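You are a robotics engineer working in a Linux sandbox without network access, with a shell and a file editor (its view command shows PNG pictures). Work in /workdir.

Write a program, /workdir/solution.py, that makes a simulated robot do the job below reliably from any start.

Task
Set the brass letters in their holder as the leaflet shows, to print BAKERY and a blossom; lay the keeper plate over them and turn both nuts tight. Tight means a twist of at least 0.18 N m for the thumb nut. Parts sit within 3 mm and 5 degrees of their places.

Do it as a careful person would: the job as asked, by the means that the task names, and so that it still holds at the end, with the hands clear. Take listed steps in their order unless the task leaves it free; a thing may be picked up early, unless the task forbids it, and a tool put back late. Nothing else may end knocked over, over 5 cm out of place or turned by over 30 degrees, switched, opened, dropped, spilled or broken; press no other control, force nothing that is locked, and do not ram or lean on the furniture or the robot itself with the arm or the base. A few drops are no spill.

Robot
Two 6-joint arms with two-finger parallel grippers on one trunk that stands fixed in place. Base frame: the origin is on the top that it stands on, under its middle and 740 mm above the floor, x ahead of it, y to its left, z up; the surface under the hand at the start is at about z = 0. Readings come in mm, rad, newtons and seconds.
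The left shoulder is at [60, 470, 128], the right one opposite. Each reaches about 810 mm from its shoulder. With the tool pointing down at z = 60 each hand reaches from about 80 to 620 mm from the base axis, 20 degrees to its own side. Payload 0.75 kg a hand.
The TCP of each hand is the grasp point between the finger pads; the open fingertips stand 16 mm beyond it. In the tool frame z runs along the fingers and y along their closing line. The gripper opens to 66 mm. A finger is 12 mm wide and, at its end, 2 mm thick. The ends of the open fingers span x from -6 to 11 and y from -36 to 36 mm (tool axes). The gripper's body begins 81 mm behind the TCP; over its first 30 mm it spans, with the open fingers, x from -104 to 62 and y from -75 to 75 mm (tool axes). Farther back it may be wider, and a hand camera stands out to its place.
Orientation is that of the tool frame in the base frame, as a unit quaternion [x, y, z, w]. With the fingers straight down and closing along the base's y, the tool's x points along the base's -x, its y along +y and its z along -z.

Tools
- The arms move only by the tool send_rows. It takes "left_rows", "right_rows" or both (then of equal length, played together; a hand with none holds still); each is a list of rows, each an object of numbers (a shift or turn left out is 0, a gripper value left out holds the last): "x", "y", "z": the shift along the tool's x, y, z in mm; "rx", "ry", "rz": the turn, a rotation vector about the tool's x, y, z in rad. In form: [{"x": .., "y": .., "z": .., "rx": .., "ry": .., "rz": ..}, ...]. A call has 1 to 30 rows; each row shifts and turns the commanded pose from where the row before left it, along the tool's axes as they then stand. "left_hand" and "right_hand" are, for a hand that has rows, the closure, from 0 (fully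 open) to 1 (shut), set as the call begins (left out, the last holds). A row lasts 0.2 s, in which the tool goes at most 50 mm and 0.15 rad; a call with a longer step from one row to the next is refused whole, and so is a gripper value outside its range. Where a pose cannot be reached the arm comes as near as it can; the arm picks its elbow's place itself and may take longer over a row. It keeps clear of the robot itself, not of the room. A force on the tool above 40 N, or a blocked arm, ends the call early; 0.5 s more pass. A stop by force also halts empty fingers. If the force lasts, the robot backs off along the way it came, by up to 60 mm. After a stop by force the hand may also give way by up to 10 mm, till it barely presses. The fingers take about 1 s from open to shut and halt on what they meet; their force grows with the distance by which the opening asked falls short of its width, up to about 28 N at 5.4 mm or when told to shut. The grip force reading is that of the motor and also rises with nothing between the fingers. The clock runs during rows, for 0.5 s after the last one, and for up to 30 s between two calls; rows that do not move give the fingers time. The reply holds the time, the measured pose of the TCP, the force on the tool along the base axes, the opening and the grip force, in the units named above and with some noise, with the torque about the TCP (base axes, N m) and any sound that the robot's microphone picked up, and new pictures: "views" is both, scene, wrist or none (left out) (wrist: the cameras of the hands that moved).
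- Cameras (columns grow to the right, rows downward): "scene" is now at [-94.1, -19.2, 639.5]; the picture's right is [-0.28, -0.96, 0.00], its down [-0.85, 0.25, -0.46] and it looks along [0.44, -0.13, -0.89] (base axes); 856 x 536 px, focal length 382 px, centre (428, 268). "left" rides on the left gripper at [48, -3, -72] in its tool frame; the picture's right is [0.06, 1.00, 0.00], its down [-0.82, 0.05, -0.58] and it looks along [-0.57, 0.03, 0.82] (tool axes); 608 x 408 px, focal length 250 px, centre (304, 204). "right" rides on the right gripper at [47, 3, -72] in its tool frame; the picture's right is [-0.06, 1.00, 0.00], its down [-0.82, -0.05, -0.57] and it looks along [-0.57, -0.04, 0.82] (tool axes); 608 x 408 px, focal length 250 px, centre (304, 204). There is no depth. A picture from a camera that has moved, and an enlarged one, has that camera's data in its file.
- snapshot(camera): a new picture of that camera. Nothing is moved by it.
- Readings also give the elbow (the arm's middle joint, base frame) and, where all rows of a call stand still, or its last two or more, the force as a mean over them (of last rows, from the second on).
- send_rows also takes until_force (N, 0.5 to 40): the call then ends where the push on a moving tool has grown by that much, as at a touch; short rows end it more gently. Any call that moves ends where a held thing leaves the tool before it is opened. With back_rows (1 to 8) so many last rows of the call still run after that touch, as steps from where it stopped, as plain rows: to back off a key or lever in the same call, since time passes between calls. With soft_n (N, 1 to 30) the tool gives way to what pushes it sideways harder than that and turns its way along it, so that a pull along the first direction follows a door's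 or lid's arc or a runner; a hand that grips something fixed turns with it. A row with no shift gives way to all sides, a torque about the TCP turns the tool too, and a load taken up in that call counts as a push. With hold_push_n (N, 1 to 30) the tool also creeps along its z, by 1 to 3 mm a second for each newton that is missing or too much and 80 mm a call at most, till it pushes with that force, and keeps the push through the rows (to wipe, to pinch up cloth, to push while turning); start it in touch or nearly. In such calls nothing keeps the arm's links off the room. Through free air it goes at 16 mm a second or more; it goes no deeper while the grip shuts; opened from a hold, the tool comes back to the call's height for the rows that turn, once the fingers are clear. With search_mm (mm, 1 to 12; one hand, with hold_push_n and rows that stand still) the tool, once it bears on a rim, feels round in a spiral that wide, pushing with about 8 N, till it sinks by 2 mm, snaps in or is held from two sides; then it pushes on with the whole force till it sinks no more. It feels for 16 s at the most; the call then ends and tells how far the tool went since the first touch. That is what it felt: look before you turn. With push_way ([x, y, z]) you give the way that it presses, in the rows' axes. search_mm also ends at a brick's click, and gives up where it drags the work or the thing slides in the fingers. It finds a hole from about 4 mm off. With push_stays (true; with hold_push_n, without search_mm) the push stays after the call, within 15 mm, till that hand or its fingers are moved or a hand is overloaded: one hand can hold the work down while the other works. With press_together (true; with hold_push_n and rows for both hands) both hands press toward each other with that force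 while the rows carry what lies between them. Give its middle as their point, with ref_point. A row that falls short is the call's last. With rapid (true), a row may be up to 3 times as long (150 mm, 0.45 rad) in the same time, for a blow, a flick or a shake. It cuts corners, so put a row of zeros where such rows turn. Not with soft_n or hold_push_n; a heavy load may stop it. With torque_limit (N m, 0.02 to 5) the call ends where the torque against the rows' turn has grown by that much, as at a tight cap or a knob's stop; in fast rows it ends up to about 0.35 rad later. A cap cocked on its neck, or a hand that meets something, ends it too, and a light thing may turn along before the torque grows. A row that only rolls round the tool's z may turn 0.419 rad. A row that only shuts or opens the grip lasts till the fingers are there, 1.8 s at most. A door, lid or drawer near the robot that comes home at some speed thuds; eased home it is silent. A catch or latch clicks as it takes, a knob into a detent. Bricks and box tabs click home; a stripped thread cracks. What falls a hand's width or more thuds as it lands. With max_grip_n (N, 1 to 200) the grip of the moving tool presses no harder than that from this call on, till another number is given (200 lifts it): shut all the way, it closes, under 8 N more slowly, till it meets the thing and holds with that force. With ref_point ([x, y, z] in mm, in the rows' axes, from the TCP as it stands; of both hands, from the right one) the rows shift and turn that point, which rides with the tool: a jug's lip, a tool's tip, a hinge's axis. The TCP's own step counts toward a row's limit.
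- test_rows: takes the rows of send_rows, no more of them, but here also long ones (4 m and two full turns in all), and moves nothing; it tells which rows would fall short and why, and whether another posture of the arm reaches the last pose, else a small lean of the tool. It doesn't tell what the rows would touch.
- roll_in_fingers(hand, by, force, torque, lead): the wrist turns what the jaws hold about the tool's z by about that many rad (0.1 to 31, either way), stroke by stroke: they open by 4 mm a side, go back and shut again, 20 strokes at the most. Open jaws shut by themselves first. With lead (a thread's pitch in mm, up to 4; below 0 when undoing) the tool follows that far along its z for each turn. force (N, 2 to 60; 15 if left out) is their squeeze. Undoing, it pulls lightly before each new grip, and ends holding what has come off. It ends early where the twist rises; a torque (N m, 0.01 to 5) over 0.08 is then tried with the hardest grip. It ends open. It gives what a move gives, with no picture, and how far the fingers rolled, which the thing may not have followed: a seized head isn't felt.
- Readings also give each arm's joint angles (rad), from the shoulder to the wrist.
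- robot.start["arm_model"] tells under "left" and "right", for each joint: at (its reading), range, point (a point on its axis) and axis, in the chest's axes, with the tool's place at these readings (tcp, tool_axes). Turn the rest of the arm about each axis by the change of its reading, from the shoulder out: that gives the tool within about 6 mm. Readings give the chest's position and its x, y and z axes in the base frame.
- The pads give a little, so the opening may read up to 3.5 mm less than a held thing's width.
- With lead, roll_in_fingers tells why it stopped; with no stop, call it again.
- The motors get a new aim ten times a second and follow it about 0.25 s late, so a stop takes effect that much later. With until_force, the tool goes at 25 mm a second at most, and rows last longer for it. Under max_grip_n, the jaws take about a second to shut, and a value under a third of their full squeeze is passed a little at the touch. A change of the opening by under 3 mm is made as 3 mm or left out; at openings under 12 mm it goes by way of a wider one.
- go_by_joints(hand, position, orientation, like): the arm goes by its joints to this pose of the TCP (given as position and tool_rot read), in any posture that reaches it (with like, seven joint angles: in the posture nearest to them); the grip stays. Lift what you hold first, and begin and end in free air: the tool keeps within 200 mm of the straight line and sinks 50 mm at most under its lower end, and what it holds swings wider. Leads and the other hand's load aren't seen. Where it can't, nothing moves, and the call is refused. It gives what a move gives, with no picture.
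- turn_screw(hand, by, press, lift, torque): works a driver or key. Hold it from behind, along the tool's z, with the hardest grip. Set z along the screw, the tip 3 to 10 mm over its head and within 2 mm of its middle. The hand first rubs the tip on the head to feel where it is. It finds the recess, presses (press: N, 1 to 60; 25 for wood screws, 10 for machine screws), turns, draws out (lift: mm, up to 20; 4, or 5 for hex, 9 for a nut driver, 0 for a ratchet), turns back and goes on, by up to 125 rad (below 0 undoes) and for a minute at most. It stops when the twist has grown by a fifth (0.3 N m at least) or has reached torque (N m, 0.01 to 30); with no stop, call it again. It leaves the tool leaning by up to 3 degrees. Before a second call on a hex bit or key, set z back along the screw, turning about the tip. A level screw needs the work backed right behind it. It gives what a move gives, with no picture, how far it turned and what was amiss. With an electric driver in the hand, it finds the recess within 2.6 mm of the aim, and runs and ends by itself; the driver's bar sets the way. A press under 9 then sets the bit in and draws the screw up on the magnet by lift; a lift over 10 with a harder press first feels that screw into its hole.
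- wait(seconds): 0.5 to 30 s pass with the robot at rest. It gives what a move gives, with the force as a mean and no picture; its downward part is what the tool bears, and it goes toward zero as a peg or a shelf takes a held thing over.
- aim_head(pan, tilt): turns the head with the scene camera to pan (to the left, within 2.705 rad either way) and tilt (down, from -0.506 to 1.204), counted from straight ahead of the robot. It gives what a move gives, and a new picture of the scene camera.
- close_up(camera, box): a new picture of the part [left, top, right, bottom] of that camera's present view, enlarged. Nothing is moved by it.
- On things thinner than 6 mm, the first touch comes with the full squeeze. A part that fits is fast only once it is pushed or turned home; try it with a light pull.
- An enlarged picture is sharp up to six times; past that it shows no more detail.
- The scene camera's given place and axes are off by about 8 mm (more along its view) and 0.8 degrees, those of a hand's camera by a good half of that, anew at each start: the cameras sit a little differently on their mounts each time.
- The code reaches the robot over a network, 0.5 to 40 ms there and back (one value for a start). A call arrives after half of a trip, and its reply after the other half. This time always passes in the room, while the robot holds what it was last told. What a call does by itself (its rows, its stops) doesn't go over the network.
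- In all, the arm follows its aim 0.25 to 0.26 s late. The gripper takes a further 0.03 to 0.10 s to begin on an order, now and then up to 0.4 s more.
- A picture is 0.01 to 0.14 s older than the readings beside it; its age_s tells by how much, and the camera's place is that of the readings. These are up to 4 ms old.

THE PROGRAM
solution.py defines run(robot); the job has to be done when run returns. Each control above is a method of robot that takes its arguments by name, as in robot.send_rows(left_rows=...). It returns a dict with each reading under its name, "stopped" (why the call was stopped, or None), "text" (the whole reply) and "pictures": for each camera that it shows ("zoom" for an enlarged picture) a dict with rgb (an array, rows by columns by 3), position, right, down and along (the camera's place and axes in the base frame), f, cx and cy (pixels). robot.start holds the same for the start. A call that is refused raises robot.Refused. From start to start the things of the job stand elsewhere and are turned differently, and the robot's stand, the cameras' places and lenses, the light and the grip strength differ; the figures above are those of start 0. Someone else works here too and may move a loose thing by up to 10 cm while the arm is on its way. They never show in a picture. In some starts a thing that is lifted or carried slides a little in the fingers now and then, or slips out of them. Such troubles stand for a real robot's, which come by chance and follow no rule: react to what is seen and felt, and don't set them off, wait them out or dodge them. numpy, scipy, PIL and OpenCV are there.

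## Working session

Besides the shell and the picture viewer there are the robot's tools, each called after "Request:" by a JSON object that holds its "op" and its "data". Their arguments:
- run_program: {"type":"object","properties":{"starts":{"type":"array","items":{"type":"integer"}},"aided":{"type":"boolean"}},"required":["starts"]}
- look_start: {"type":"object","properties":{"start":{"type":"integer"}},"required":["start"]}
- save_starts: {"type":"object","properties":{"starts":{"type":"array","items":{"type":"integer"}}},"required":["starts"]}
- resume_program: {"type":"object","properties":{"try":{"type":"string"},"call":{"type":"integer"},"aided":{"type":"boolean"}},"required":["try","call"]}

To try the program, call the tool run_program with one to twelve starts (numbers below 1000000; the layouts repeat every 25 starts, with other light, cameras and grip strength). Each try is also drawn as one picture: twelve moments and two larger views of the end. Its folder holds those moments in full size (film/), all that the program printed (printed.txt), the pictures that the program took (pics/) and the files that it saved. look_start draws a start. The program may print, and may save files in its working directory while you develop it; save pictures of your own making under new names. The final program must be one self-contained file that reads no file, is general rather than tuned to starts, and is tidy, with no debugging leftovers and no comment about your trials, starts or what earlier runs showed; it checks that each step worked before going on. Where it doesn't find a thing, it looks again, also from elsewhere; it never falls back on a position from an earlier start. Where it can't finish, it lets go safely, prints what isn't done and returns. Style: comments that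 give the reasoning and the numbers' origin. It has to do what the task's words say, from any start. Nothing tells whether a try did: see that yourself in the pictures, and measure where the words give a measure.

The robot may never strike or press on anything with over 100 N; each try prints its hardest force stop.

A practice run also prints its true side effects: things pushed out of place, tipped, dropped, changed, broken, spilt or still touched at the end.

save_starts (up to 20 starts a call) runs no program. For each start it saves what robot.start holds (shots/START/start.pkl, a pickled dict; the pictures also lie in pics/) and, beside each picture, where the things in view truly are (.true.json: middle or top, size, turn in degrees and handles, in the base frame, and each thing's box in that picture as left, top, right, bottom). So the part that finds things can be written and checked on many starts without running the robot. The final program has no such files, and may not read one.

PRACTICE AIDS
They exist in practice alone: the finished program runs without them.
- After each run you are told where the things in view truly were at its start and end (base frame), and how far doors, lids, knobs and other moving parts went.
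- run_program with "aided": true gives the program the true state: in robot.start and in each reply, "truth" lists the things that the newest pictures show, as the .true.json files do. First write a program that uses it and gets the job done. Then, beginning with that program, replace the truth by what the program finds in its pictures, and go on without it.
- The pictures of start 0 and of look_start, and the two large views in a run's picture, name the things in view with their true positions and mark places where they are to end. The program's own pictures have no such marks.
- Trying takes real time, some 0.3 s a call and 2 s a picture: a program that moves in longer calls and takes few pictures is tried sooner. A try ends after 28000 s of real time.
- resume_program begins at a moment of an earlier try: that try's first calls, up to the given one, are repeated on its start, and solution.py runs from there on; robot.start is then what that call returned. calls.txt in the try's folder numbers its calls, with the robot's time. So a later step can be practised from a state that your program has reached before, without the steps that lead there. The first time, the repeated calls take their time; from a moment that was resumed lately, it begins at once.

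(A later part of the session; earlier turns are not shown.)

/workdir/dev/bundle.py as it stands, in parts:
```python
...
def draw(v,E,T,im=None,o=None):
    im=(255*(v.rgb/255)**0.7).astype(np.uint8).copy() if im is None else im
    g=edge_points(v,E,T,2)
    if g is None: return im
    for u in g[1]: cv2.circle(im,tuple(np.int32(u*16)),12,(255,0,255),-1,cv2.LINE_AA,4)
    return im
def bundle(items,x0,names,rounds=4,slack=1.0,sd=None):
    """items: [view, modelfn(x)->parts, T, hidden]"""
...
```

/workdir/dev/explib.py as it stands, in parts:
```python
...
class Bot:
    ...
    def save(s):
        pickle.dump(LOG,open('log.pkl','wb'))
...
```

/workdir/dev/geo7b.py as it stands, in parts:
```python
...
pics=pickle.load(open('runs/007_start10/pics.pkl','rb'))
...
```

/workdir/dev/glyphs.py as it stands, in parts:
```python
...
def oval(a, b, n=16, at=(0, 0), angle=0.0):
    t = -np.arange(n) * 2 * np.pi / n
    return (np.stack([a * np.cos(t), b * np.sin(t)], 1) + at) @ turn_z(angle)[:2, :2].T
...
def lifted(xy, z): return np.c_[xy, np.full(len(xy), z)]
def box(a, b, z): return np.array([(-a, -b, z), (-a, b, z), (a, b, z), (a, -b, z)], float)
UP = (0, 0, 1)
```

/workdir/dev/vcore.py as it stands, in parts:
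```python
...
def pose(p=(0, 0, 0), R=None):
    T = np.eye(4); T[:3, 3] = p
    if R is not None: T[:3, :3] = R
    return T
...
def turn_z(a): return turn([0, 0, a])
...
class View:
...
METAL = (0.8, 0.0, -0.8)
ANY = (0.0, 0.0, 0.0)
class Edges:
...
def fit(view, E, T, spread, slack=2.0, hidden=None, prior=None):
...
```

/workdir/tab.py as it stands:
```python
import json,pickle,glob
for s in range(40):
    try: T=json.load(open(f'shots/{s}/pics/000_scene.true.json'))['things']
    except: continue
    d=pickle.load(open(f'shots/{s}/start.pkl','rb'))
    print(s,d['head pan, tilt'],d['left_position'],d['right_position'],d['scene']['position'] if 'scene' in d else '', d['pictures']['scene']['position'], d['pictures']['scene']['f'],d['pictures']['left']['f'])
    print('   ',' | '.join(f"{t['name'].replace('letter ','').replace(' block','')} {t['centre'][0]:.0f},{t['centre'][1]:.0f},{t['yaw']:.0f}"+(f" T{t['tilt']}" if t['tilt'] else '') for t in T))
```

View /workdir/start0/pics/000_scene.png

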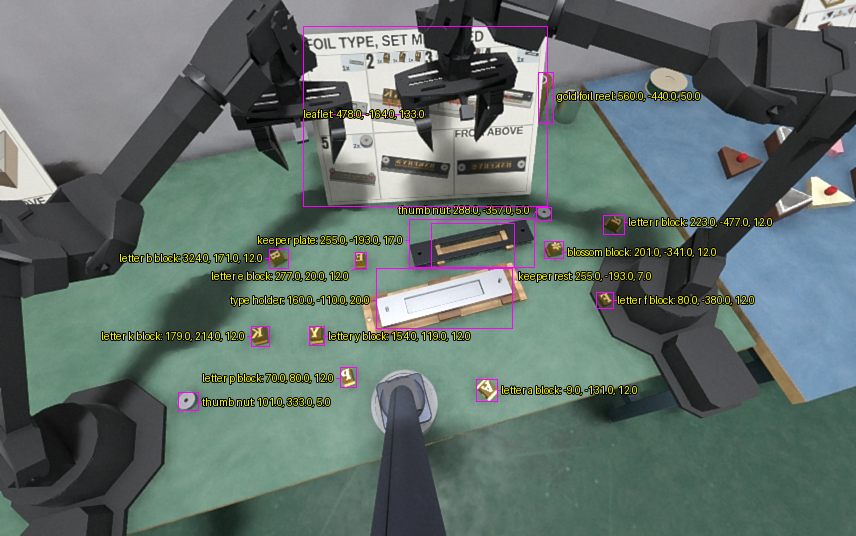

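```bash
cd /workdir; cat > /tmp/a.py <<'E'
import pickle,numpy as np
from PIL import Image
p8=pickle.load(open('runs/008_start35/pics.pkl','rb'))
p7=pickle.load(open('runs/007_start10/pics.pkl','rb'))
print(list(p8)); print(list(p7))
def sheet(t,cols,out):
    t=list(t)+[t[0]*0]*(-len(t)%cols)
    Image.fromarray(np.vstack([np.hstack(t[i:i+cols]) for i in range(0,len(t),cols)])).save(out)
sheet([p8[k]['rgb'] for k in ['hold0','hold1','hold2','hold3','hold4','holdb0','holdb1','holdb2','holdb3']],3,'pics/m.png')
sheet([p8[k]['rgb'] for k in ['keep0','keep1','keep2','keep3','nut0','nut1']]+[p7[k]['rgb'] for k in ['nut','stud','pend']],3,'pics/m2.png')
E
python3 /tmp/a.py; cat dev/e4.py; cat dev/geo7b.py; python3 tab.py | head -60 | cut -c1-420
```

```text
['fing0', 'fing1', 'fing2', 'fing3', 'fing4', 'r0', 'r1', 'r2', 'r3', 'r4', 'nut0', 'nut1', 'hold0', 'hold0z', 'hold1', 'hold1z', 'hold2', 'hold2z', 'hold3', 'hold3z', 'hold4', 'hold4z', 'holdb0', 'holdb1', 'holdb2', 'holdb3', 'holdb4', 'keep0', 'keep1', 'keep2', 'keep3']
['b_full', 'b', 'k_full', 'k', 'e_full', 'e', 'y_full', 'y', 'y2_full', 'y2', 'y3_full', 'y3', 'p_full', 'p', 'lf0_full', 'lf0', 'lf1_full', 'lf1', 'lf2_full', 'lf2', 'blossom_full', 'blossom', 'r_full', 'r', 'a_full', 'a', 'nut_full', 'nut', 'nut2_full', 'nut2', 'f_full', 'f', 'pend_full', 'pend', 'stud_full', 'stud', 'pend2_full', 'pend2', 'pside_full', 'pside', 'stud2_full', 'stud2', 'rf0_full', 'rf0', 'rf1_full', 'rf1', 'rf2_full', 'rf2']
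from PIL import Image
import cv2
def proj(c,P):
    d=np.array(P)-c['position']; return np.array([c['cx']+c['f']*d@c['right']/(d@c['along']),c['cy']+c['f']*d@c['down']/(d@c['along'])])
def base_rows(R,steps):
    return [dict(zip('xyz',map(float,R.T@np.array(s,float)))) for s in steps]
def run(robot):
    b=Bot(robot)
    T={}
    for t in robot.start['truth']: T.setdefault(t['name'],[]).append(t)
    pics={}
    def zoom(h,name,uv,w):
        hh=w*408/608
        u=np.clip(uv[0],w/2,608-w/2); v=np.clip(uv[1],hh/2,408-hh/2)
        r=b.call('close_up',camera=h,box=[u-w/2,v-hh/2,u+w/2,v+hh/2]); pics[name]=r['pictures']['zoom']; pics[name]['tool']=b.pose(h); pics[name]['w']=b.st[h+'_gripper_width']; pics[name]['q']=b.st[h+'_joint angles']
    def look(h,name,P,yaw,off,z,w=150):
        R=down(yaw); p=np.array([P[0],P[1],z])-R[:,0]*off
        b.move(h,p,R); r=b.move(h,p,R)
        p,R=b.pose(h); C=Rot.from_rotvec([-0.469,-0.498,1.575]).as_matrix()
        d=C.T@(R.T@(np.array(P)-p)-[47.5,2.9,-71.3])
        zoom(h,name,np.array([304,204])+249.5*d[:2]/d[2],w)
    b.move('left',[300,470,220],down(180))
    h='right'
    b.move(h,[300,-330,150],down(-90))
    for k,cl in enumerate((0,0.3,0.55,0.8,0)):
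        b.call('send_rows',right_rows=[{'x':0}]*6,right_hand=cl); zoom(h,f'fing{k}',(304,175),290)
    P=np.array(T['letter r block'][0]['centre'])
    for k,yaw in enumerate((-39,-84,-129,-174,-219)): look(h,f'r{k}',P,yaw,-15 if k%2 else -35,62,140)
    P=np.array(T['thumb nut'][1]['centre'])
    b.move(h,[100,-300,80],down(-90))
    for k,(yaw,off) in enumerate(((-90,-30),(-90,10))): look(h,f'nut{k}',P,yaw,off,50,150)
    b.move(h,[200,-250,90],down(-90))
    for k,(y,z) in enumerate(((-215,120),(-215,70),(-170,55),(-110,55),(-55,55))):
        look(h,f'hold{k}',[160,y,20],-90,0,z,608); zoom(h,f'hold{k}z',(304,150),304)
    # repeatability of different approaches
    R=down(-90); p=np.array([160,-110,55.])
    b.move(h,p,R); b.move(h,p,R)
    rng=np.random.default_rng(0)
    for mode in ('plain','diag','diag','shake','shake2'):
        aim=np.zeros(3); out=[]
        for k in range(10):
            new=rng.uniform(-2,2,3); d=new-aim; aim=new
            if mode=='plain': steps=[d,(0,0,0)]
            if mode=='diag': u=np.array([7,7,12.]); steps=[d+u,(0,0,0),-u/2,-u/4,-u/4,(0,0,0)]
            if mode.startswith('shake'):
                u=np.array([1,1,1.6]); A=[0,5,-4,3.2,-2.5,2,-1.5,1,-0.5,0] if mode=='shake' else [0,5,5,-4,-4,3.3,3.3,-2.7,-2.7,2.2,2.2,-1.7,-1.7,1.2,1.2,-0.6,-0.6,0]
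                steps=[d]+[u*x for x in np.diff(A)]+[(0,0,0)]
            b.call('send_rows',right_rows=base_rows(R,steps)); e=b.err(h,p+aim,R); out.append(np.r_[e[0],e[1]])
        b.call('send_rows',right_rows=base_rows(R,[-aim]))
        print(mode,np.mean(out,0),np.std(out,0))
    b.move(h,[200,-200,90],down(-180)); 
    for k,(y,z) in enumerate(((-215,120),(-170,55),(-110,55),(-55,55),(0,100))):
        look(h,f'holdb{k}',[160,y,20],-260,0,z,608)
    b.move(h,[250,-200,90],down(-180)); 
    P=np.array(T['keeper plate'][0]['centre'])
    for k,(y,z,yaw) in enumerate(((0,120,-90),(0,60,-90),(-95,60,-90),(-95,60,-180))):
        look(h,f'keep{k}',P+[0,y,0],yaw,-10*(k==3),z,608 if k<2 else 300)
    for k,v in pics.items(): Image.fromarray(v['rgb']).save('z_'+k+'.png')
    pickle.dump(pics,open('pics.pkl','wb'))
exec(open('dev/vcore.py').read())
import pickle
from PIL import Image
from scipy.optimize import least_squares
np.set_printoptions(precision=3,suppress=True,linewidth=200)
views=[];M={'left':[],'right':[]}
for s in range(40):
  d=pickle.load(open(f'shots/{s}/start.pkl','rb'))
  for h in ('left','right'):
    v=View(d['pictures'][h]); Tt=pose(d[h+'_position'],Rot.from_quat(d[h+'_tool_rot']).as_matrix())
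    M[h].append(inv(Tt)@v.T); views.append((s,h,v,d[h+'_gripper_width']))
for h in M:
    m=np.mean(M[h],0); u,_,vt=np.linalg.svd(m[:3,:3]); m[:3,:3]=u@vt; print(h,m[:3,3],rotvec(m[:3,:3]),np.std(M[h],0)[:3,3]); M[h]=m
for s,h,v,w in views: v.T=M[h].copy()
# rough model from symmetric triangulation in start 2 left
v=views[4][2]
def tri(uL,uR):
    f=lambda P: np.r_[v.project(P*[1,-1,1])-uL,v.project(P)-uR]
    return least_squares(f,[0,35,10]).x
t=lambda x,y:np.array([(x-600)/2+160-.5,(y-240)/2+120-.5])
A=tri(t(717,307),t(1061,327)); B=tri(t(725,350),t(1049,370)); A2=tri(t(600,340),t(1184,373)); B2=tri(t(682,478),t(1078,500))
def model(A,B,A2,B2):
    p=np.array([A2,A,B,B2]); q=p*[1,-1,1]
    return p,q
def edges(p,q):
    z=(0,0,0)
    return Edges([(p[k:k+2],DARK,False,(1,.4,1)[k],z) for k in range(3)]+[(q[k:k+2][::-1],DARK,False,(1,.4,1)[k],z) for k in range(3)])

def ony(u,y):
    Ty=pose((0,y,0),turn([np.pi/2,0,0])); return carry(Ty,v.on_plane(u,Ty))
x=np.r_[ony(t(1061,327),34),ony(t(1049,370),33),ony(t(1184,373),48),ony(t(1078,500),35)]; print(x.reshape(4,3))
pics=pickle.load(open('runs/007_start10/pics.pkl','rb'))
groups=[[(v,w)] for s,h,v,w in views]
for h in ('left','right'):
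    g=[]
    for k,w in ((0,65.9),(1,30.1)):
        for suf in ('_full',''):
            v=View(pics[f'{h[0]}f{k}{suf}']); v.T=M[h].copy(); g.append((v,w))
    groups.append(g)
def mod(x,w):
    p,q=model(*x.reshape(4,3)); d=np.array([0,(w-66)/2,0]); return p+d,q-d
for it in range(0):
    obs=[];Ts=[];hs=[]
    for gi,g in enumerate(groups):
        o=[]
        for v,w in g:
            E=edges(*mod(x,w)); best=None
            for dx in (-3,0,3):
              for dy in (-3,0,3):
                r=fit(v,E,pose((dx,dy,0)),[4,4,4,.01,.01,.01],1.5,prior=np.eye(4))
                if best is None or r[1]>best[1]: best=r
            if best[1]>(0.75 if len(g)==1 else 0.5): o.append((v,w,E,best))
            if len(g)>1: print(round(best[1],2),best[0][:3,3],end=' ')
        if o: obs.append(o); T=o[0][3][0]; Ts.append(np.r_[T[:3,3],rotvec(T[:3,:3])]); hs.append(views[gi][1] if gi<80 else '')
    print(len(obs)); Ts=np.array(Ts)
    def res(y,split=False):
        R=[]
        for j,g in enumerate(obs):
          r=[]
          for v,w,E,b in g:
            p,q=mod(y[:12],w); L=[p[k:k+2] for k in range(3)]+[q[k:k+2] for k in range(3)]
            o=b[2]; T=nudge(y[12+6*j:18+6*j]); uv=v.project(carry(T,np.array(L)))
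            d=uv[:,1]-uv[:,0]; n=np.stack([-d[:,1],d[:,0]],1); n/=np.linalg.norm(n,axis=1)[:,None]; I=E.I[o['i']]
            r.append(((o['pts']-uv[I,0])*n[I]).sum(1)*o['w']*(3 if len(g)>1 else 1))
          r.append(y[12+6*j:18+6*j]/[3,3,3,.007,.007,.007]*0.3); R.append(np.concatenate(r))
        if split: return [len(r) for r in R]
        R.append([(np.linalg.norm(y[6:9]-y[0:3])-30)*5,(np.linalg.norm(y[9:12]-y[3:6])-25)*5])
        return np.concatenate(R)
    y=np.r_[x,Ts.ravel()]; n=res(y,True)
    for k in range(8):
        r0=res(y); J=np.zeros((len(r0),len(y)))
        for a in range(12): J[:,a]=(res(y+1e-5*np.eye(len(y))[a])-r0)/1e-5
        for a in range(6):
            d=np.zeros(len(y)); d[12+a::6]=1e-6; c=(res(y+d)-r0)/1e-6; o=0
            for j,m in enumerate(n): J[o:o+m,12+6*j+a]=c[o:o+m]; o+=m
        y=y-np.linalg.solve(J.T@J+1e-4*np.eye(len(y)),J.T@r0)
    x=y[:12]; print(x.reshape(4,3),np.std(r0)); Z=y[12:].reshape(-1,6); print(Z.mean(0),Z.std(0))
    for h in ('left','right'): print(h,Z[[k==h for k in hs]].mean(0))
    print(Z[-2:])
x=np.array([8.9,33.4,16.3,-0.2,32.6,14.3,13.2,48,-9.5,-11.2,36,-8.0])
tiles=[]
for g in groups[-2:]:
    T=fit(g[0][0],edges(*mod(x,66)),pose((0,3,3)) if tiles else np.eye(4),[4,4,4,.007,.007,.007],2,prior=np.eye(4))[0]
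    for v,w in g:
        im=(255*(v.rgb/255)**0.6).astype(np.uint8).copy()
        for p in mod(x,w): cv2.polylines(im,[np.int32(v.project(carry(T,p))*16)],False,(255,0,0),1,cv2.LINE_AA,4)
        tiles.append(im)
Image.fromarray(np.vstack([np.hstack([tiles[1],tiles[3],tiles[2]]),np.hstack([tiles[5],tiles[7],tiles[6]])])).save('pics/m.png')
0 [-0.284, 1.089] [349.0, 46.7, 213.8] [312.1, -165.2, 237.6]  [-94.1 -19.2 639.5] 382.4 249.5
    b 324,171,20 | a -9,-131,118 | k 179,214,-90 | e 277,20,-103 | r 223,-477,126 | y 154,119,-99 | blossom 201,-341,-2 | keeper plate 255,-193,-91 | thumb nut 101,333,2 | thumb nut 288,-357,45 | leaflet 478,-164,-102 | keeper rest 255,-193,-91 | type holder 160,-110,-90 | p 70,80,-86 | f 80,-380,-85 | gold foil reel 560,-440,90
1 [0.173, 1.086] [346.9, 60.9, 213.8] [340.2, -243.3, 251.7]  [-92.1  11.7 639.8] 331.7 249.5
    b 1,225,58 | a 2,-267,-73 | k 346,-64,157 | e 350,97,94 | r 164,-327,-45 | y 123,190,86 | blossom 275,-308,35 | keeper plate 274,-88,-81 | thumb nut 151,353,-163 | thumb nut 71,-137,-128 | leaflet 508,-93,-93 | keeper rest 274,-88,-81 | type holder 160,-110,-90 | p 70,80,-86 | gold foil reel 560,-440,90 | f 80,-380,-85
2 [-0.099, 1.201] [356.7, 218.1, 215.9] [342.3, -80.8, 214.3]  [-100.6   -5.9  632.5] 397.9 249.5
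    b 241,126,-2 | a 179,-396,-142 | k 120,334,33 | e 249,241,-108 | r 66,-225,12 | y 214,-103,172 | blossom 3,-160,-106 | keeper plate 274,-112,-92 | thumb nut 22,83,-46 | thumb nut 112,-299,-143 | leaflet 441,-177,-83 | keeper rest 274,-112,-92 | type holder 160,-110,-90 | p 70,80,-86 | f 80,-380,-85 | gold foil reel 560,-440,90
3 [-0.033, 1.183] [326.5, 134.0, 215.2] [311.3, -168.3, 265.6]  [-99.   -2.1 633.4] 399.9 249.5
    b 119,116,108 | a 3,-226,71 | k 22,157,43 | e -11,82,-155 | r 327,-312,-68 | y 172,279,-60 | blossom 29,-117,-109 | keeper plate 278,-21,-74 | thumb nut 241,178,-80 | thumb nut 245,-207,-68 | leaflet 490,-179,-84 | keeper rest 278,-21,-74 | type holder 160,-110,-90 | p 70,80,-86 | f 80,-380,-85 | gold foil reel 560,-440,90
4 [0.038, 1.201] [351.4, 29.8, 212.8] [390.5, -437.5, 299.7]  [-100.3    2.2  632.4] 380.0 249.5
    b 64,183,141 | a 285,-376,-165 | k 6,84,52 | e -66,266,14 | r 208,-307,176 | y 232,182,156 | blossom 46,-255,-167 | keeper plate 225,-60,-90 | thumb nut 187,93,-57 | thumb nut 285,-46,-77 | leaflet 440,-61,-96 | keeper rest 225,-60,-90 | gold foil reel 510,-390,90 | silver foil reel 490,-470,90 | type holder 110,-60,-90 | p 20,130,-86
5 [-0.284, 1.201] [394.5, 470.2, 202.0] [377.7, -453.7, 309.7]  [-102.7  -16.9  632.4] 409.7 249.5
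    b 75,175,-163 | a 0,-235,19 | k 107,62,84 | e -27,105,-88 | r 193,-278,33 | y 172,98,98 | blossom 188,-493,-161 | keeper plate 214,-118,-86 | thumb nut 96,124,81 | thumb nut 147,-338,-3 | leaflet 458,700,-90 | gold foil reel 510,-440,90 | silver foil reel 490,-520,90 | leaflet 414,-66,-80
6 [-0.042, 1.176] [301.3, 185.1, 274.0] [320.8, -145.8, 215.4]  [-98.4  -2.6 633.8] 345.1 249.5
    b 21,147,145 | a 59,-72,-52 | k 213,218,68 | e 124,173,76 | r 26,-319,119 | y 212,141,-152 | blossom 37,-198,68 | keeper plate 312,-34,-87 | thumb nut 47,247,72 | thumb nut 275,-208,-80 | keeper rest 312,-34,-87 | leaflet 500,-20,-84 | type holder 160,-60,-90 | p 70,130,-86 | f 80,-330,-85 | gold foil reel 560,-390,90
7 [-0.012, 1.147] [347.1, 62.4, 213.9] [304.9, -179.5, 251.1]  [-95.8  -0.8 635.7] 432.7 249.5
    b 284,133,86 | a 358,-19,96 | k 177,197,127 | e 11,351,-39 | r 163,-370,108 | y 83,275,125 | blossom 298,-262,-82 | keeper plate 275,-94,-85 | thumb nut 58,202,-28 | thumb nut 73,-54,20 | leaflet 497,-58,-93 | keeper rest 275,-94,-85 | type holder 160,-60,-90 | p 70,130,-86 | f 80,-330,-85 | gold foil reel 560,-390,90
8 [-0.075, 1.101] [286.9, 19.1, 213.6] [343.4, -238.1, 258.2]  [-92.4  -5.  638.8] 325.2 249.5
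    b 6,199,-26 | a -27,-233,0 | k 251,42,180 | e 227,244,-10 | r 170,-297,51 | y 242,169,131 | blossom 78,-256,145 | keeper plate 227,-110,-75 | thumb nut 136,148,50 | thumb nut 234,-320,157 | leaflet 437,-57,-83 | keeper rest 227,-110,-75 | type holder 110,-60,-90 | gold foil reel 510,-390,90 | p 20,130,-86 | silver foil reel 490,-470,90
9 [-0.232, 1.054] [282.6, 62.3, 269.3] [355.4, -218.7, 215.9]  [-90.5 -16.4 642. ] 345.5 249.5
    b 132,169,21 | a 347,-191,24 | k 247,198,121 | e 190,120,-167 | r 118,-284,173 | y 35,222,-95 | blossom 142,-241,80 | keeper plate 264,-96,-85 | thumb nut 289,97,-29 | thumb nut 302,-424,-38 | keeper rest 264,-96,-85 | leaflet 523,-24,-91 | type holder 160,-60,-90 | gold foil reel 560,-390,90 | p 70,130,-86 | silver foil reel 540,-470,90
10 [-0.161, 1.19] [343.0, 81.6, 213.9] [343.1, -239.0, 261.3]  [-100.3   -9.8  633. ] 425.7 249.5
    b 202,290,10 | a 36,-158,11 | k 83,206,-45 | e 99,160,-87 | r 193,-299,141 | y 265,132,-110 | blossom 258,-272,-14 | keeper plate 293,-114,-89 | thumb nut 79,-49,31 | thumb nut 18,-301,-155 | leaflet 473,-109,-96 | keeper rest 293,-114,-89 | type holder 160,-110,-90 | p 70,80,-86 | gold foil reel 560,-440,90 | f 80,-380,-85
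11 [-0.346, 1.126] [305.1, 180.3, 293.0] [340.3, -92.3, 214.3]  [-98.1 -22.4 637.1] 367.0 249.5
    b 228,62,-2 | a 30,-234,-177 | k 118,244,165 | e 210,227,-110 | r 224,3,158 | y 294,104,152 | blossom 129,-332,-90 | keeper plate 289,-71,-89 | thumb nut 0,186,-18 | thumb nut 334,-383,-101 | leaflet 447,-109,-92 | keeper rest 289,-71,-89 | type holder 160,-110,-90 | p 70,80,-86 | f 80,-380,-85 | gold foil reel 560,-440,90
12 [-0.11, 0.937] [333.9, 114.1, 240.0] [324.7, -138.6, 237.8]  [-80.8  -8.8 650.8] 325.1 249.5
    b 223,257,-64 | a 54,-280,107 | k 220,135,-65 | e 135,196,-153 | r 363,-153,17 | y 73,355,146 | blossom 299,-373,-130 | keeper plate 265,-108,-97 | thumb nut 136,132,72 | thumb nut 202,-356,-128 | keeper rest 265,-108,-97 | leaflet 509,-63,-85 | type holder 160,-110,-90 | p 70,80,-86 | f 80,-380,-85 | gold foil reel 560,-440,90
13 [-0.216, 1.183] [287.1, 3.9, 213.3] [318.1, -271.9, 276.9]  [-100.3  -13.2  633.4] 360.1 249.5
    b 150,193,-45 | a 241,-248,-23 | k 163,69,51 | e 127,249,104 | r 7,-187,-4 | y 263,152,-96 | blossom 153,-314,-127 | keeper plate 221,-82,-92 | thumb nut 34,146,145 | thumb nut 179,-386,12 | leaflet 395,-142,-87 | keeper rest 221,-82,-92 | type holder 110,-110,-90 | gold foil reel 510,-440,90 | p 20,80,-86 | silver foil reel 490,-520,90
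14 [-0.11, 1.107] [348.9, 49.5, 234.3] [334.6, -251.3, 275.1]  [-93.   -7.4 638.4] 405.7 249.5
    b 165,238,40 | a 301,-363,16 | k 165,154,-177 | e 325,92,87 | r 259,-266,3 | y 12,341,-44 | blossom 45,-287,-172 | keeper plate 251,-23,-95 | thumb nut 328,-81,19 | thumb nut 228,-338,45 | leaflet 474,-123,-87 | keeper rest 251,-23,-95 | type holder 160,-60,-90 | gold foil reel 560,-390,90 | p 70,130,-86 | f 80,-330,-85
15 [-0.564, 1.201] [349.2, 43.4, 213.7] [397.5, -314.7, 260.0]  [-109.6  -31.9  632.4] 322.8 249.5
    b 221,98,98 | a -62,-54,-167 | k 45,220,-53 | e 183,-14,-163 | r 209,-389,-139 | y 210,193,31 | blossom 162,-246,-56 | keeper plate 254,-46,-89 | thumb nut 322,153,-37 | thumb nut -31,-332,-57 | leaflet 437,-118,-96 | keeper rest 254,-46,-89 | gold foil reel 510,-390,90 | silver foil reel 490,-470,90 | type holder 110,-60,-90 | p 20,130,-86
16 [-0.211, 1.028] [342.3, 81.9, 214.4] [354.9, -220.1, 215.7]  [-88.3 -15.4 643.9] 347.7 249.5
    b 44,220,-90 | a 236,-286,82 | k 41,120,-59 | e 98,128,132 | r 233,-93,170 | y 129,79,-108 | blossom 234,-388,157 | keeper plate 317,-151,-98 | thumb nut 281,184,113 | thumb nut 215,-452,15 | leaflet 487,-28,-92 | keeper rest 317,-151,-98 | type holder 160,-110,-90 | p 70,80,-86 | gold foil reel 560,-440,90 | f 80,-380,-85
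17 [-0.33, 1.201] [361.9, 208.5, 215.7] [331.3, -121.8, 214.8]  [-103.5  -19.4  632.4] 347.8 249.5
    b 143,83,-89 | a 278,-331,171 | k -1,114,-107 | e 265,93,-64 | r -2,-189,89 | y 49,169,80 | blossom 50,-124,-148 | keeper plate 268,-110,-90 | thumb nut 315,240,103 | thumb nut 131,-311,-63 | leaflet 487,-128,-94 | keeper rest 268,-110,-90 | type holder 160,-110,-90 | p 70,80,-86 | f 80,-380,-85 | gold foil reel 560,-440,90
18 [-0.208, 1.138] [287.4, 9.4, 213.5] [327.4, -326.0, 254.8]  [-96.6 -13.4 636.3] 420.5 249.5
    b 230,-37,87 | a 36,-94,-90 | k 54,273,37 | e 82,192,113 | r 226,-337,-66 | y 31,190,-143 | blossom 28,-279,54 | keeper plate 323,-108,-82 | thumb nut 217,200,-121 | thumb nut 84,-279,116 | keeper rest 323,-108,-82 | type holder 160,-110,-90 | leaflet 496,-131,-93 | p 70,80,-86 | gold foil reel 560,-440,90 | f 80,-380,-85
19 [-0.332, 1.107] [285.8, 40.6, 265.0] [287.5, -206.8, 293.8]  [-96.4 -21.9 638.3] 325.9 249.5
    b 253,-47,-100 | a 205,-274,168 | k 189,154,7 | e 53,-123,-92 | r 1,-123,-20 | y 22,145,-156 | blossom 422,-348,50 | keeper plate 276,-214,-93 | thumb nut 185,233,121 | thumb nut 218,-396,-154 | keeper rest 276,-214,-93 | leaflet 509,-45,-91 | type holder 160,-110,-90 | p 70,80,-86 | f 80,-380,-85 | gold foil reel 560,-440,90
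20 [-0.26, 1.201] [349.0, 46.9, 213.6] [425.9, -355.3, 238.4]  [-102.3  -15.4  632.4] 374.1 249.5
    b 37,127,-28 | a -14,-137,26 | k 119,140,152 | e 238,115,-21 | r 18,-270,-163 | y 128,310,104 | blossom 257,-381,114 | keeper plate 276,-171,-80 | thumb nut 120,221,145 | thumb nut 184,-340,-23 | leaflet 482,-65,-82 | gold foil reel 560,-440,90 | silver foil reel 540,-520,90 | keeper rest 276,-171,-80 | type holder 160,-110,-90 | p 70,80,-86
21 [-0.316, 1.201] [328.9, 128.9, 243.3] [316.5, -157.9, 216.0]  [-103.3  -18.6  632.4] 436.6 249.5
    b 208,184,46 | a 144,-361,-61 | k 97,188,122 | e 4,138,153 | r 270,-263,119 | y 312,173,118 | blossom 21,-212,134 | keeper plate 273,-61,-78 | thumb nut 264,102,60 | thumb nut 75,-200,-48 | leaflet 510,-172,-94 | keeper rest 273,-61,-78 | type holder 160,-110,-90 | p 70,80,-86 | f 80,-380,-85 | gold foil reel 560,-440,90
22 [-0.325, 1.094] [331.7, 121.2, 214.9] [326.8, -133.7, 256.4]  [-95.2 -21.9 639.2] 388.7 249.5
    b 34,143,31 | a 213,-463,71 | k 110,184,-101 | e 309,40,3 | r 230,-230,114 | y 7,86,124 | blossom 314,-211,68 | keeper plate 248,-78,-88 | thumb nut 264,171,28 | thumb nut 265,-348,-77 | leaflet 499,-112,-96 | keeper rest 248,-78,-88 | type holder 160,-110,-90 | p 70,80,-86 | f 80,-380,-85 | gold foil reel 560,-440,90
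23 [-0.305, 1.201] [287.0, 208.0, 282.4] [281.2, -59.9, 263.0]  [-103.1  -18.   632.4] 338.5 249.5
    b 135,202,-130 | a 215,-425,4 | k 20,272,-117 | e 211,304,141 | r 3,-109,171 | y 46,180,-167 | blossom 206,-279,131 | keeper plate 224,32,-101 | thumb nut 128,140,-20 | thumb nut 257,-186,94 | leaflet 439,-118,-80 | keeper rest 224,32,-101 | type holder 110,-60,-90 | p 20,130,-86 | f 30,-330,-85
24 [-0.112, 1.164] [341.5, 85.3, 214.1] [294.4, -195.7, 264.6]  [-97.8  -6.9 634.6] 321.2 249.5
    b 318,43,79 | a 184,-332,35 | k 36,259,-133 | e 187,96,-23 | r 112,-338,38 | y 302,-91,-35 | blossom 200,-402,37 | keeper plate 203,-161,-84 | thumb nut 201,281,-24 | thumb nut -41,-163,-3 | leaflet 477,-51,-90 | keeper rest 203,-161,-84 | type holder 110,-60,-90 | gold foil reel 510,-390,90 | p 20,130,-86 | f 30,-330,-85
25 [-0.038, 1.168] [345.8, 66.3, 214.1] [308.6, -171.7, 240.0]  [-97.6  -2.4 634.4] 326.3 249.5
    b 324,171,20 | a -9,-131,118 | k 179,214,-90 | e 277,20,-103 | r 223,-477,126 | y 154,119,-98 | blossom 201,-341,-2 | keeper plate 255,-193,-91 | thumb nut 101,333,2 | thumb nut 288,-357,45 | leaflet 478,-164,-102 | keeper rest 255,-193,-91 | type holder 160,-110,-90 | p 70,80,-86 | f 80,-380,-85 | gold foil reel 560,-440,90
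26 [0.026, 1.112] [340.8, 92.8, 238.2] [295.4, -195.5, 285.4]  [-93.1   1.7 637.9] 343.4 249.5
    b 1,225,58 | a 2,-267,-73 | k 346,-64,157 | e 350,97,94 | r 164,-327,-45 | y 123,190,86 | blossom 275,-308,35 | keeper plate 274,-88,-81 | thumb nut 151,353,-163 | thumb nut 71,-137,-128 | leaflet 508,-93,-93 | keeper rest 274,-88,-81 | type holder 160,-110,-90 | p 70,80,-86 | f 80,-380,-85 | gold foil reel 560,-440,90
27 [-0.007, 1.141] [326.2, 135.6, 215.5] [327.1, -131.7, 215.4]  [-9.54e+01 -4.00e-01  6.36e+02] 403.3 249.5
    b 241,126,-2 | a 179,-396,-142 | k 120,334,33 | e 249,241,-108 | r 66,-225,12 | y 214,-103,172 | blossom 3,-160,-106 | keeper plate 274,-112,-92 | thumb nut 22,83,-46 | thumb nut 111,-299,-143 | leaflet 441,-177,-83 | keeper rest 274,-112,-92 | type holder 160,-110,-90 | p 70,80,-86 | f 80,-380,-85 | gold foil reel 560,-440,90
28 [-0.075, 1.126] [328.2, 129.4, 215.4] [297.5, -191.5, 255.5]  [-94.3  -5.  637.1] 397.0 249.5
    b 119,116,108 | a 3,-226,71 | k 22,157,43 | e -11,82,-155 | r 327,-312,-68 | y 172,279,-60 | blossom 29,-117,-109 | keeper plate 278,-21,-74 | thumb nut 241,178,-80 | thumb nut 245,-207,-68 | leaflet 490,-179,-84 | keeper rest 278,-21,-74 | type holder 160,-110,-90 | p 70,80,-86 | f 80,-380,-85 | gold foil reel 560,-440,90
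29 [0.127, 1.175] [287.5, -0.7, 213.2] [389.7, -410.6, 255.4]  [-98.7   7.8 633.9] 444.0 249.5
    b 64,183,141 | a 285,-376,-165 | k 6,84,52 | e -66,266,14 | r 208,-307,176 | y 232,182,156 | blossom 46,-255,-167 | keeper plate 225,-60,-90 | thumb nut 187,93,-57 | thumb nut 285,-47,-77 | leaflet 440,-62,-96 | keeper rest 225,-60,-90 | gold foil reel 510,-390,90 | silver foil reel 490,-470,90 | type holder 110,-60,-90 | p 20,130,-86Traceback (most recent call last):
  File "/workdir/tab.py", line 7, in <module>
    print('   ',' | '.join(f"{t['name'].replace('letter ','').replace(' block','')} {t['centre'][0]:.0f},{t['centre'][1]:.0f},{t['yaw']:.0f}"+(f" T{t['tilt']}" if t['tilt'] else '') for t in T))
                ~~~~~~~~~~^^^^^^^^^^^^^^^^^^^^^^^^^^^^^^^^^^^^^^^^^^^^^^^^^^^^^^^^^^^^^^^^^^^^^^^^^^^^^^^^^^^^^^^^^^^^^^^^^^^^^^^^^^^^^^^^^^^^^^^^^^^^^^^^^^^^^^^^^^^^^^^^^^^^^^^^^^^^^^^^^^^^^^^
  File "/workdir/tab.py", line 7, in <genexpr>
    print('   ',' | '.join(f"{t['name'].replace('letter ','').replace(' block','')} {t['centre'][0]:.0f},{t['centre'][1]:.0f},{t['yaw']:.0f}"+(f" T{t['tilt']}" if t['tilt'] else '') for t in T))
                                                                                                                               ~^^^^^^^
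KeyError: 'yaw'
```

View /workdir/pics/m.png

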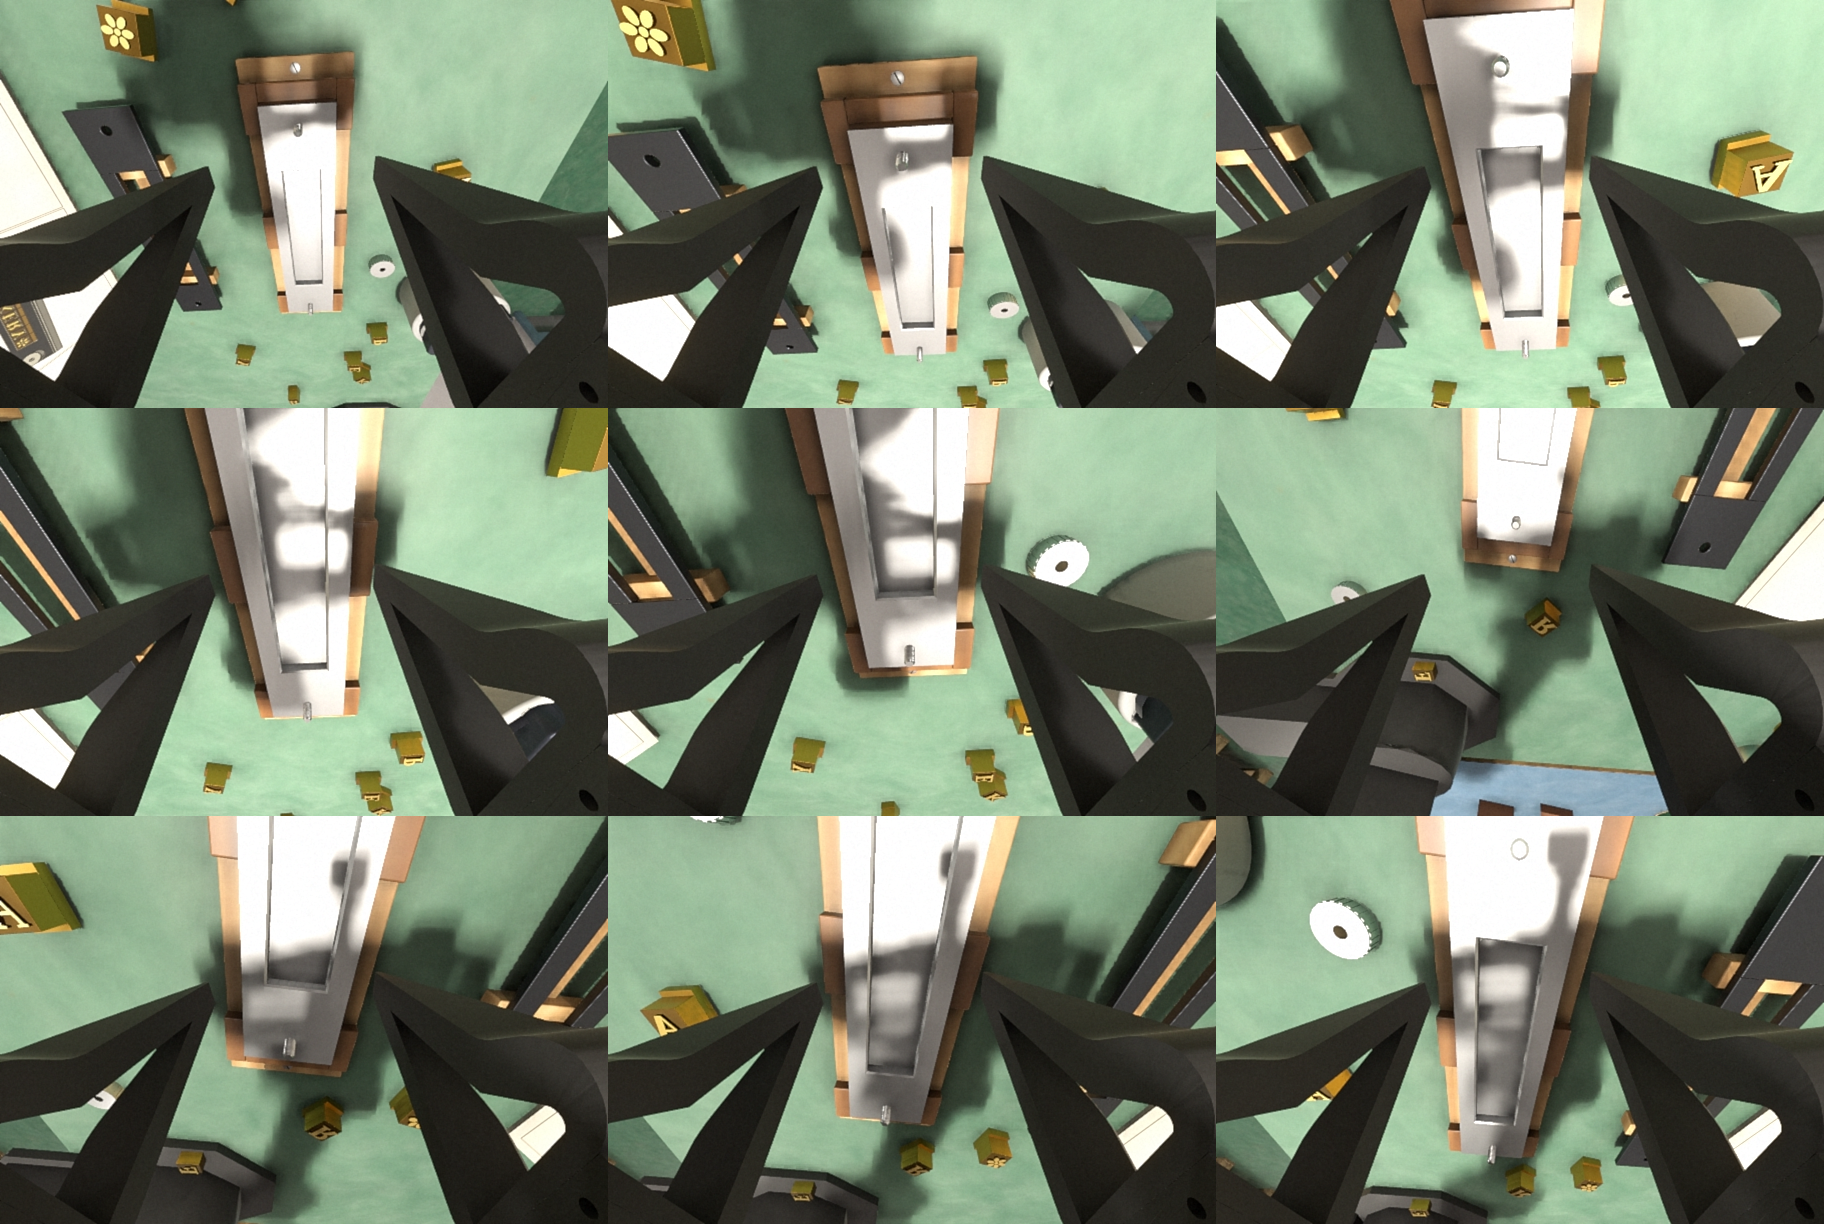

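View /workdir/pics/m2.png

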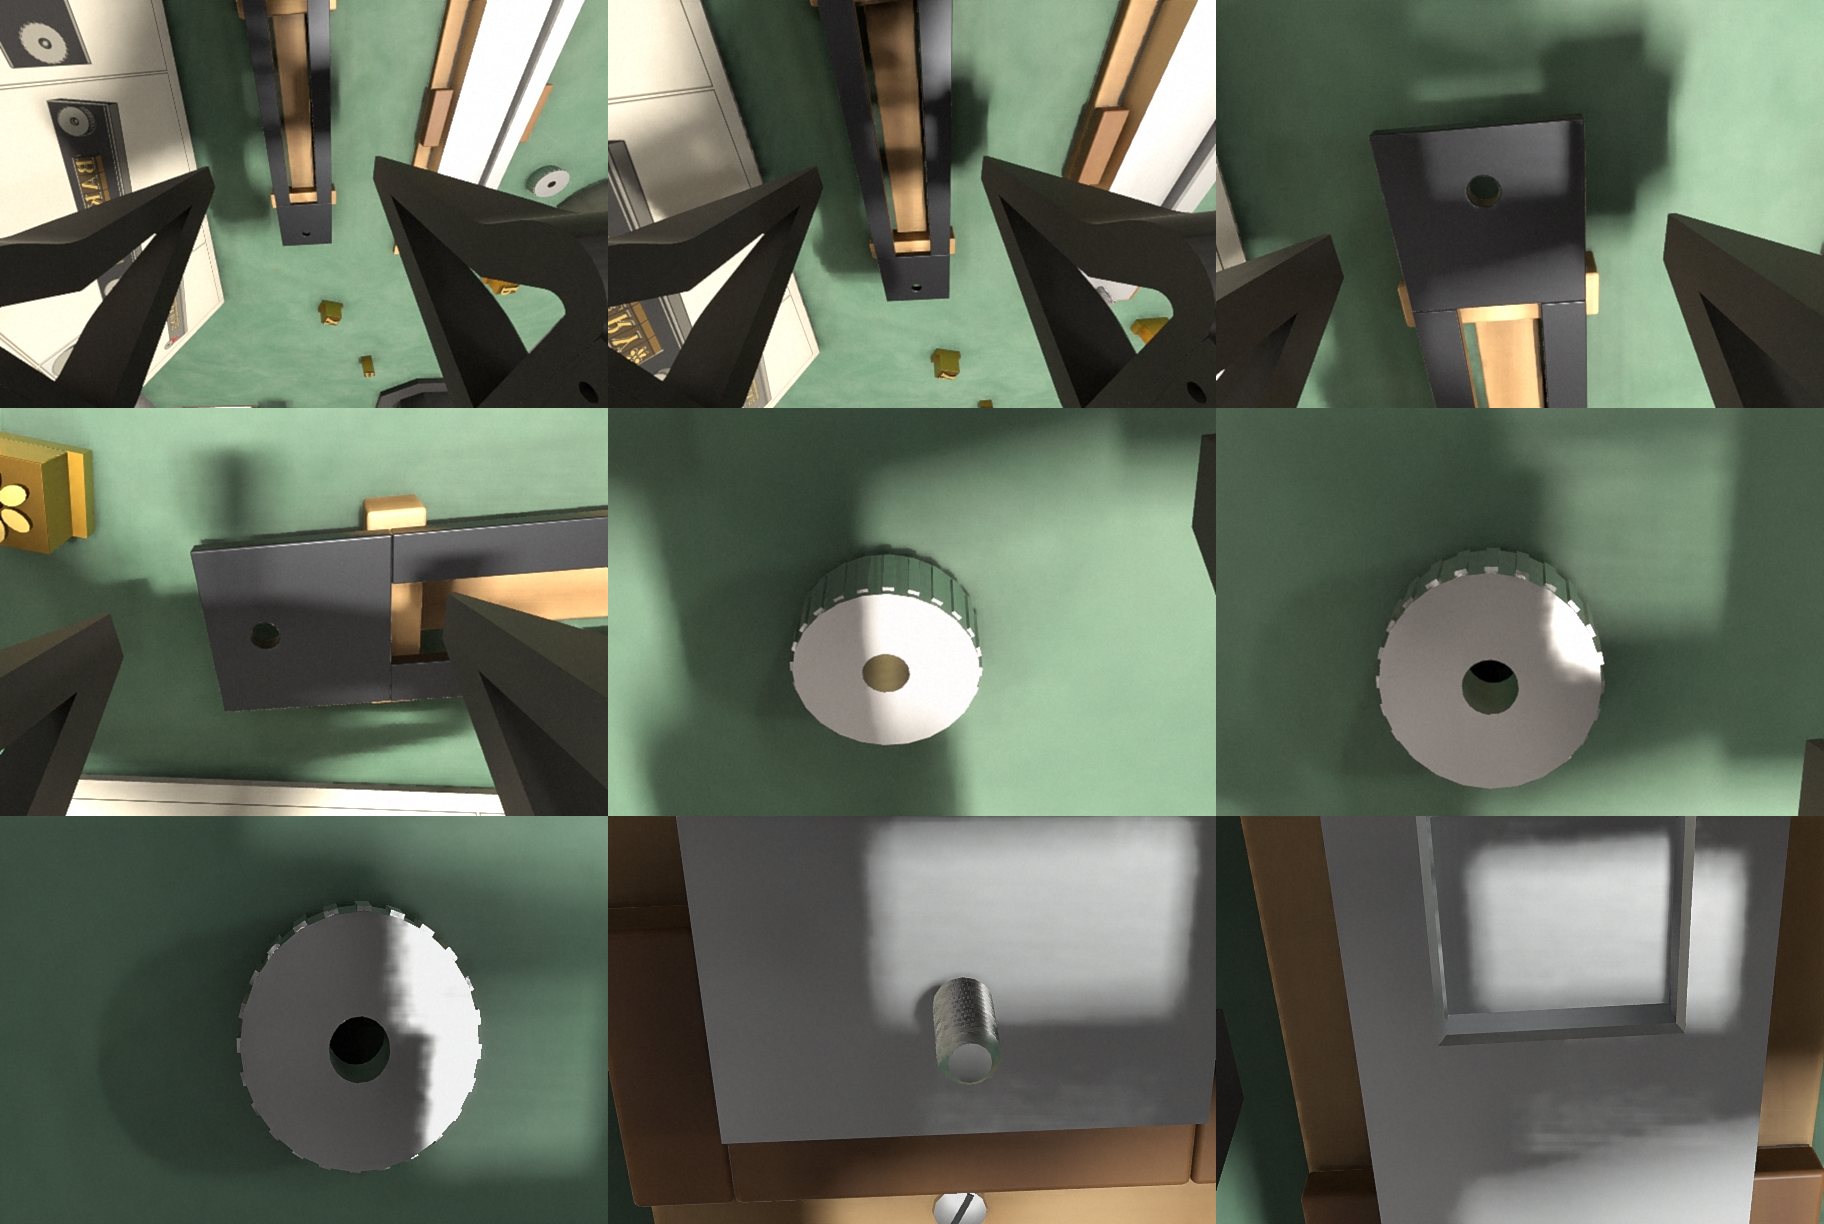

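```bash
cd /workdir; cat > dev/geo9.py <<'E'
exec(open('dev/bundle.py').read())
p7=pickle.load(open('runs/007_start10/pics.pkl','rb')); p8=pickle.load(open('runs/008_start35/pics.pkl','rb'))
def dark(v):
    m=(cv2.GaussianBlur(v.rgb,(0,0),1).max(2)<75)&(np.ptp(v.rgb.astype(int),axis=2)<14)
    return cv2.dilate(cv2.morphologyEx(m.astype(np.uint8),cv2.MORPH_OPEN,np.ones((5,5))),np.ones((7,7)))
names=['A','B','a','b','ch','dep','S','h','rt']
def parts(x):
    A,B,a,b,ch,dep,S,h,rt=x
    out=[(box(A,B,0),METAL,True,1.5,UP),(box(a,b,0),ANY,True,1,UP)]
    for z,f in ((-ch,0.5),(-dep,0)):
        q=box(a-ch,b-ch,z)
        for k,n in enumerate(((1,0),(0,-1),(-1,0),(0,1))):
            out.append(([q[k],q[(k+1)%4]],ANY,False,1,(n[0],n[1],f)))
    for s in (1,-1): out.append((lifted(oval(rt,rt)+(s*S,0),h),ANY,True,0.5,UP))
    return out
x0=np.array([117.5,26,69.65,15.25,1,6,102.5,16,2.])
items=[]
T0=pose((160,-110,18),turn_z(-np.pi/2))
keys=[(p8,k) for k in ['hold0z','hold1z','hold2z','hold3z','hold4z','hold2','holdb0','holdb1','holdb2','holdb3','holdb4']]+[(p7,k) for k in ('pend','pend2','stud','stud2')]
E=Edges(parts(x0)[:2])
for p,k in keys:
    v=View(p[k]); hid=dark(v) if p is p8 else None; best=None
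    if p is p7: 
        vf=View(p[k+'_full'])
    else: vf=View(p8[k.rstrip('z')])
    hf=dark(vf)
    for dx in (-8,0,8):
        for dy in (-8,0,8):
            r=fit(vf,E,T0@pose((dx,dy,0)),[10,10,10,.05,.05,.05],4,hf,prior=T0)
            if best is None or r[1]>best[1]: best=r
    print(k,round(best[1],2),best[0][:3,3],np.degrees(best[0][:2,2]))
    items.append([v,parts,best[0],hid])
x=bundle(items,x0,names,6,0.8,sd=[1e-3,.3,1,1,.5,2,1e-3,3,.5])
pickle.dump([i[2] for i in items],open('dev/hold0.pkl','wb'))
sheet([draw(v,Edges(fn(x)),T) for v,fn,T,_ in [items[i] for i in (1,2,3,4,7,11,12,13,14)]])
E
python3 dev/geo9.py
```

```text
hold0z 0.9 [ 165.37 -106.36   22.71] [-0.86  1.22]
hold1z 0.88 [ 164.24 -106.33   20.18] [-1.09  0.77]
hold2z 0.81 [ 164.23 -104.17   21.27] [-0.68 -0.7 ]
hold3z 0.87 [ 163.26 -108.46   20.5 ] [ 0.5 -0.7]
hold4z 0.93 [ 163.38 -106.49   19.06] [-0.38 -1.57]
hold2 0.81 [ 164.23 -104.17   21.27] [-0.68 -0.7 ]
holdb0 0.97 [ 157.8  -110.68   19.96] [-0.27  2.02]
holdb1 0.94 [ 155.42 -109.6    19.87] [-0.96  0.63]
holdb2 0.87 [ 155.05 -106.64   19.84] [ 2.25 -0.01]
holdb3 0.86 [ 154.51 -110.74   19.65] [ 2.16 -0.43]
holdb4 0.9 [ 154.67 -109.6    21.34] [-0.4  -0.61]
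pend 0.81 [ 154.63 -111.38   11.93] [-0.58 -4.91]
pend2 0.85 [ 156.31 -107.4    16.87] [ 1.58 -0.41]
stud 0.94 [ 153.56 -107.95   15.09] [-1.06 -1.63]
stud2 0.85 [ 160.77 -102.54   16.48] [-1.06  0.41]
A=117.500 B=26.036 a=69.655 b=15.250 ch=1.022 dep=6.260 S=102.500 h=16.035 rt=2.001 [0.92 0.87 0.9  0.96 0.78 0.82 0.88 0.84 0.82 0.79 0.78 0.58 0.77 0.9  0.65]
A=117.499 B=26.066 a=69.637 b=15.250 ch=1.022 dep=6.484 S=102.500 h=16.110 rt=2.003 [0.93 0.87 0.91 0.92 0.77 0.82 0.88 0.87 0.81 0.8  0.76 0.57 0.76 0.91 0.67]
A=117.499 B=26.084 a=69.621 b=15.250 ch=1.020 dep=6.668 S=102.500 h=16.180 rt=2.004 [0.93 0.87 0.91 0.91 0.78 0.82 0.88 0.87 0.8  0.81 0.73 0.6  0.72 0.91 0.67]
A=117.499 B=26.093 a=69.614 b=15.250 ch=1.019 dep=6.816 S=102.500 h=16.234 rt=2.004 [0.94 0.87 0.9  0.91 0.78 0.81 0.88 0.88 0.79 0.81 0.73 0.6  0.79 0.91 0.67]
A=117.499 B=26.092 a=69.617 b=15.250 ch=1.020 dep=6.912 S=102.500 h=16.269 rt=2.004 [0.94 0.86 0.9  0.92 0.78 0.81 0.88 0.88 0.77 0.81 0.74 0.6  0.79 0.91 0.67]
A=117.499 B=26.084 a=69.633 b=15.250 ch=1.023 dep=7.017 S=102.500 h=16.285 rt=2.004 [0.94 0.86 0.91 0.93 0.8  0.81 0.88 0.88 0.75 0.81 0.74 0.6  0.79 0.9  0.71]
sd [0.   0.01 0.03 2.24 0.01 0.04 0.   0.09 0.01]
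```

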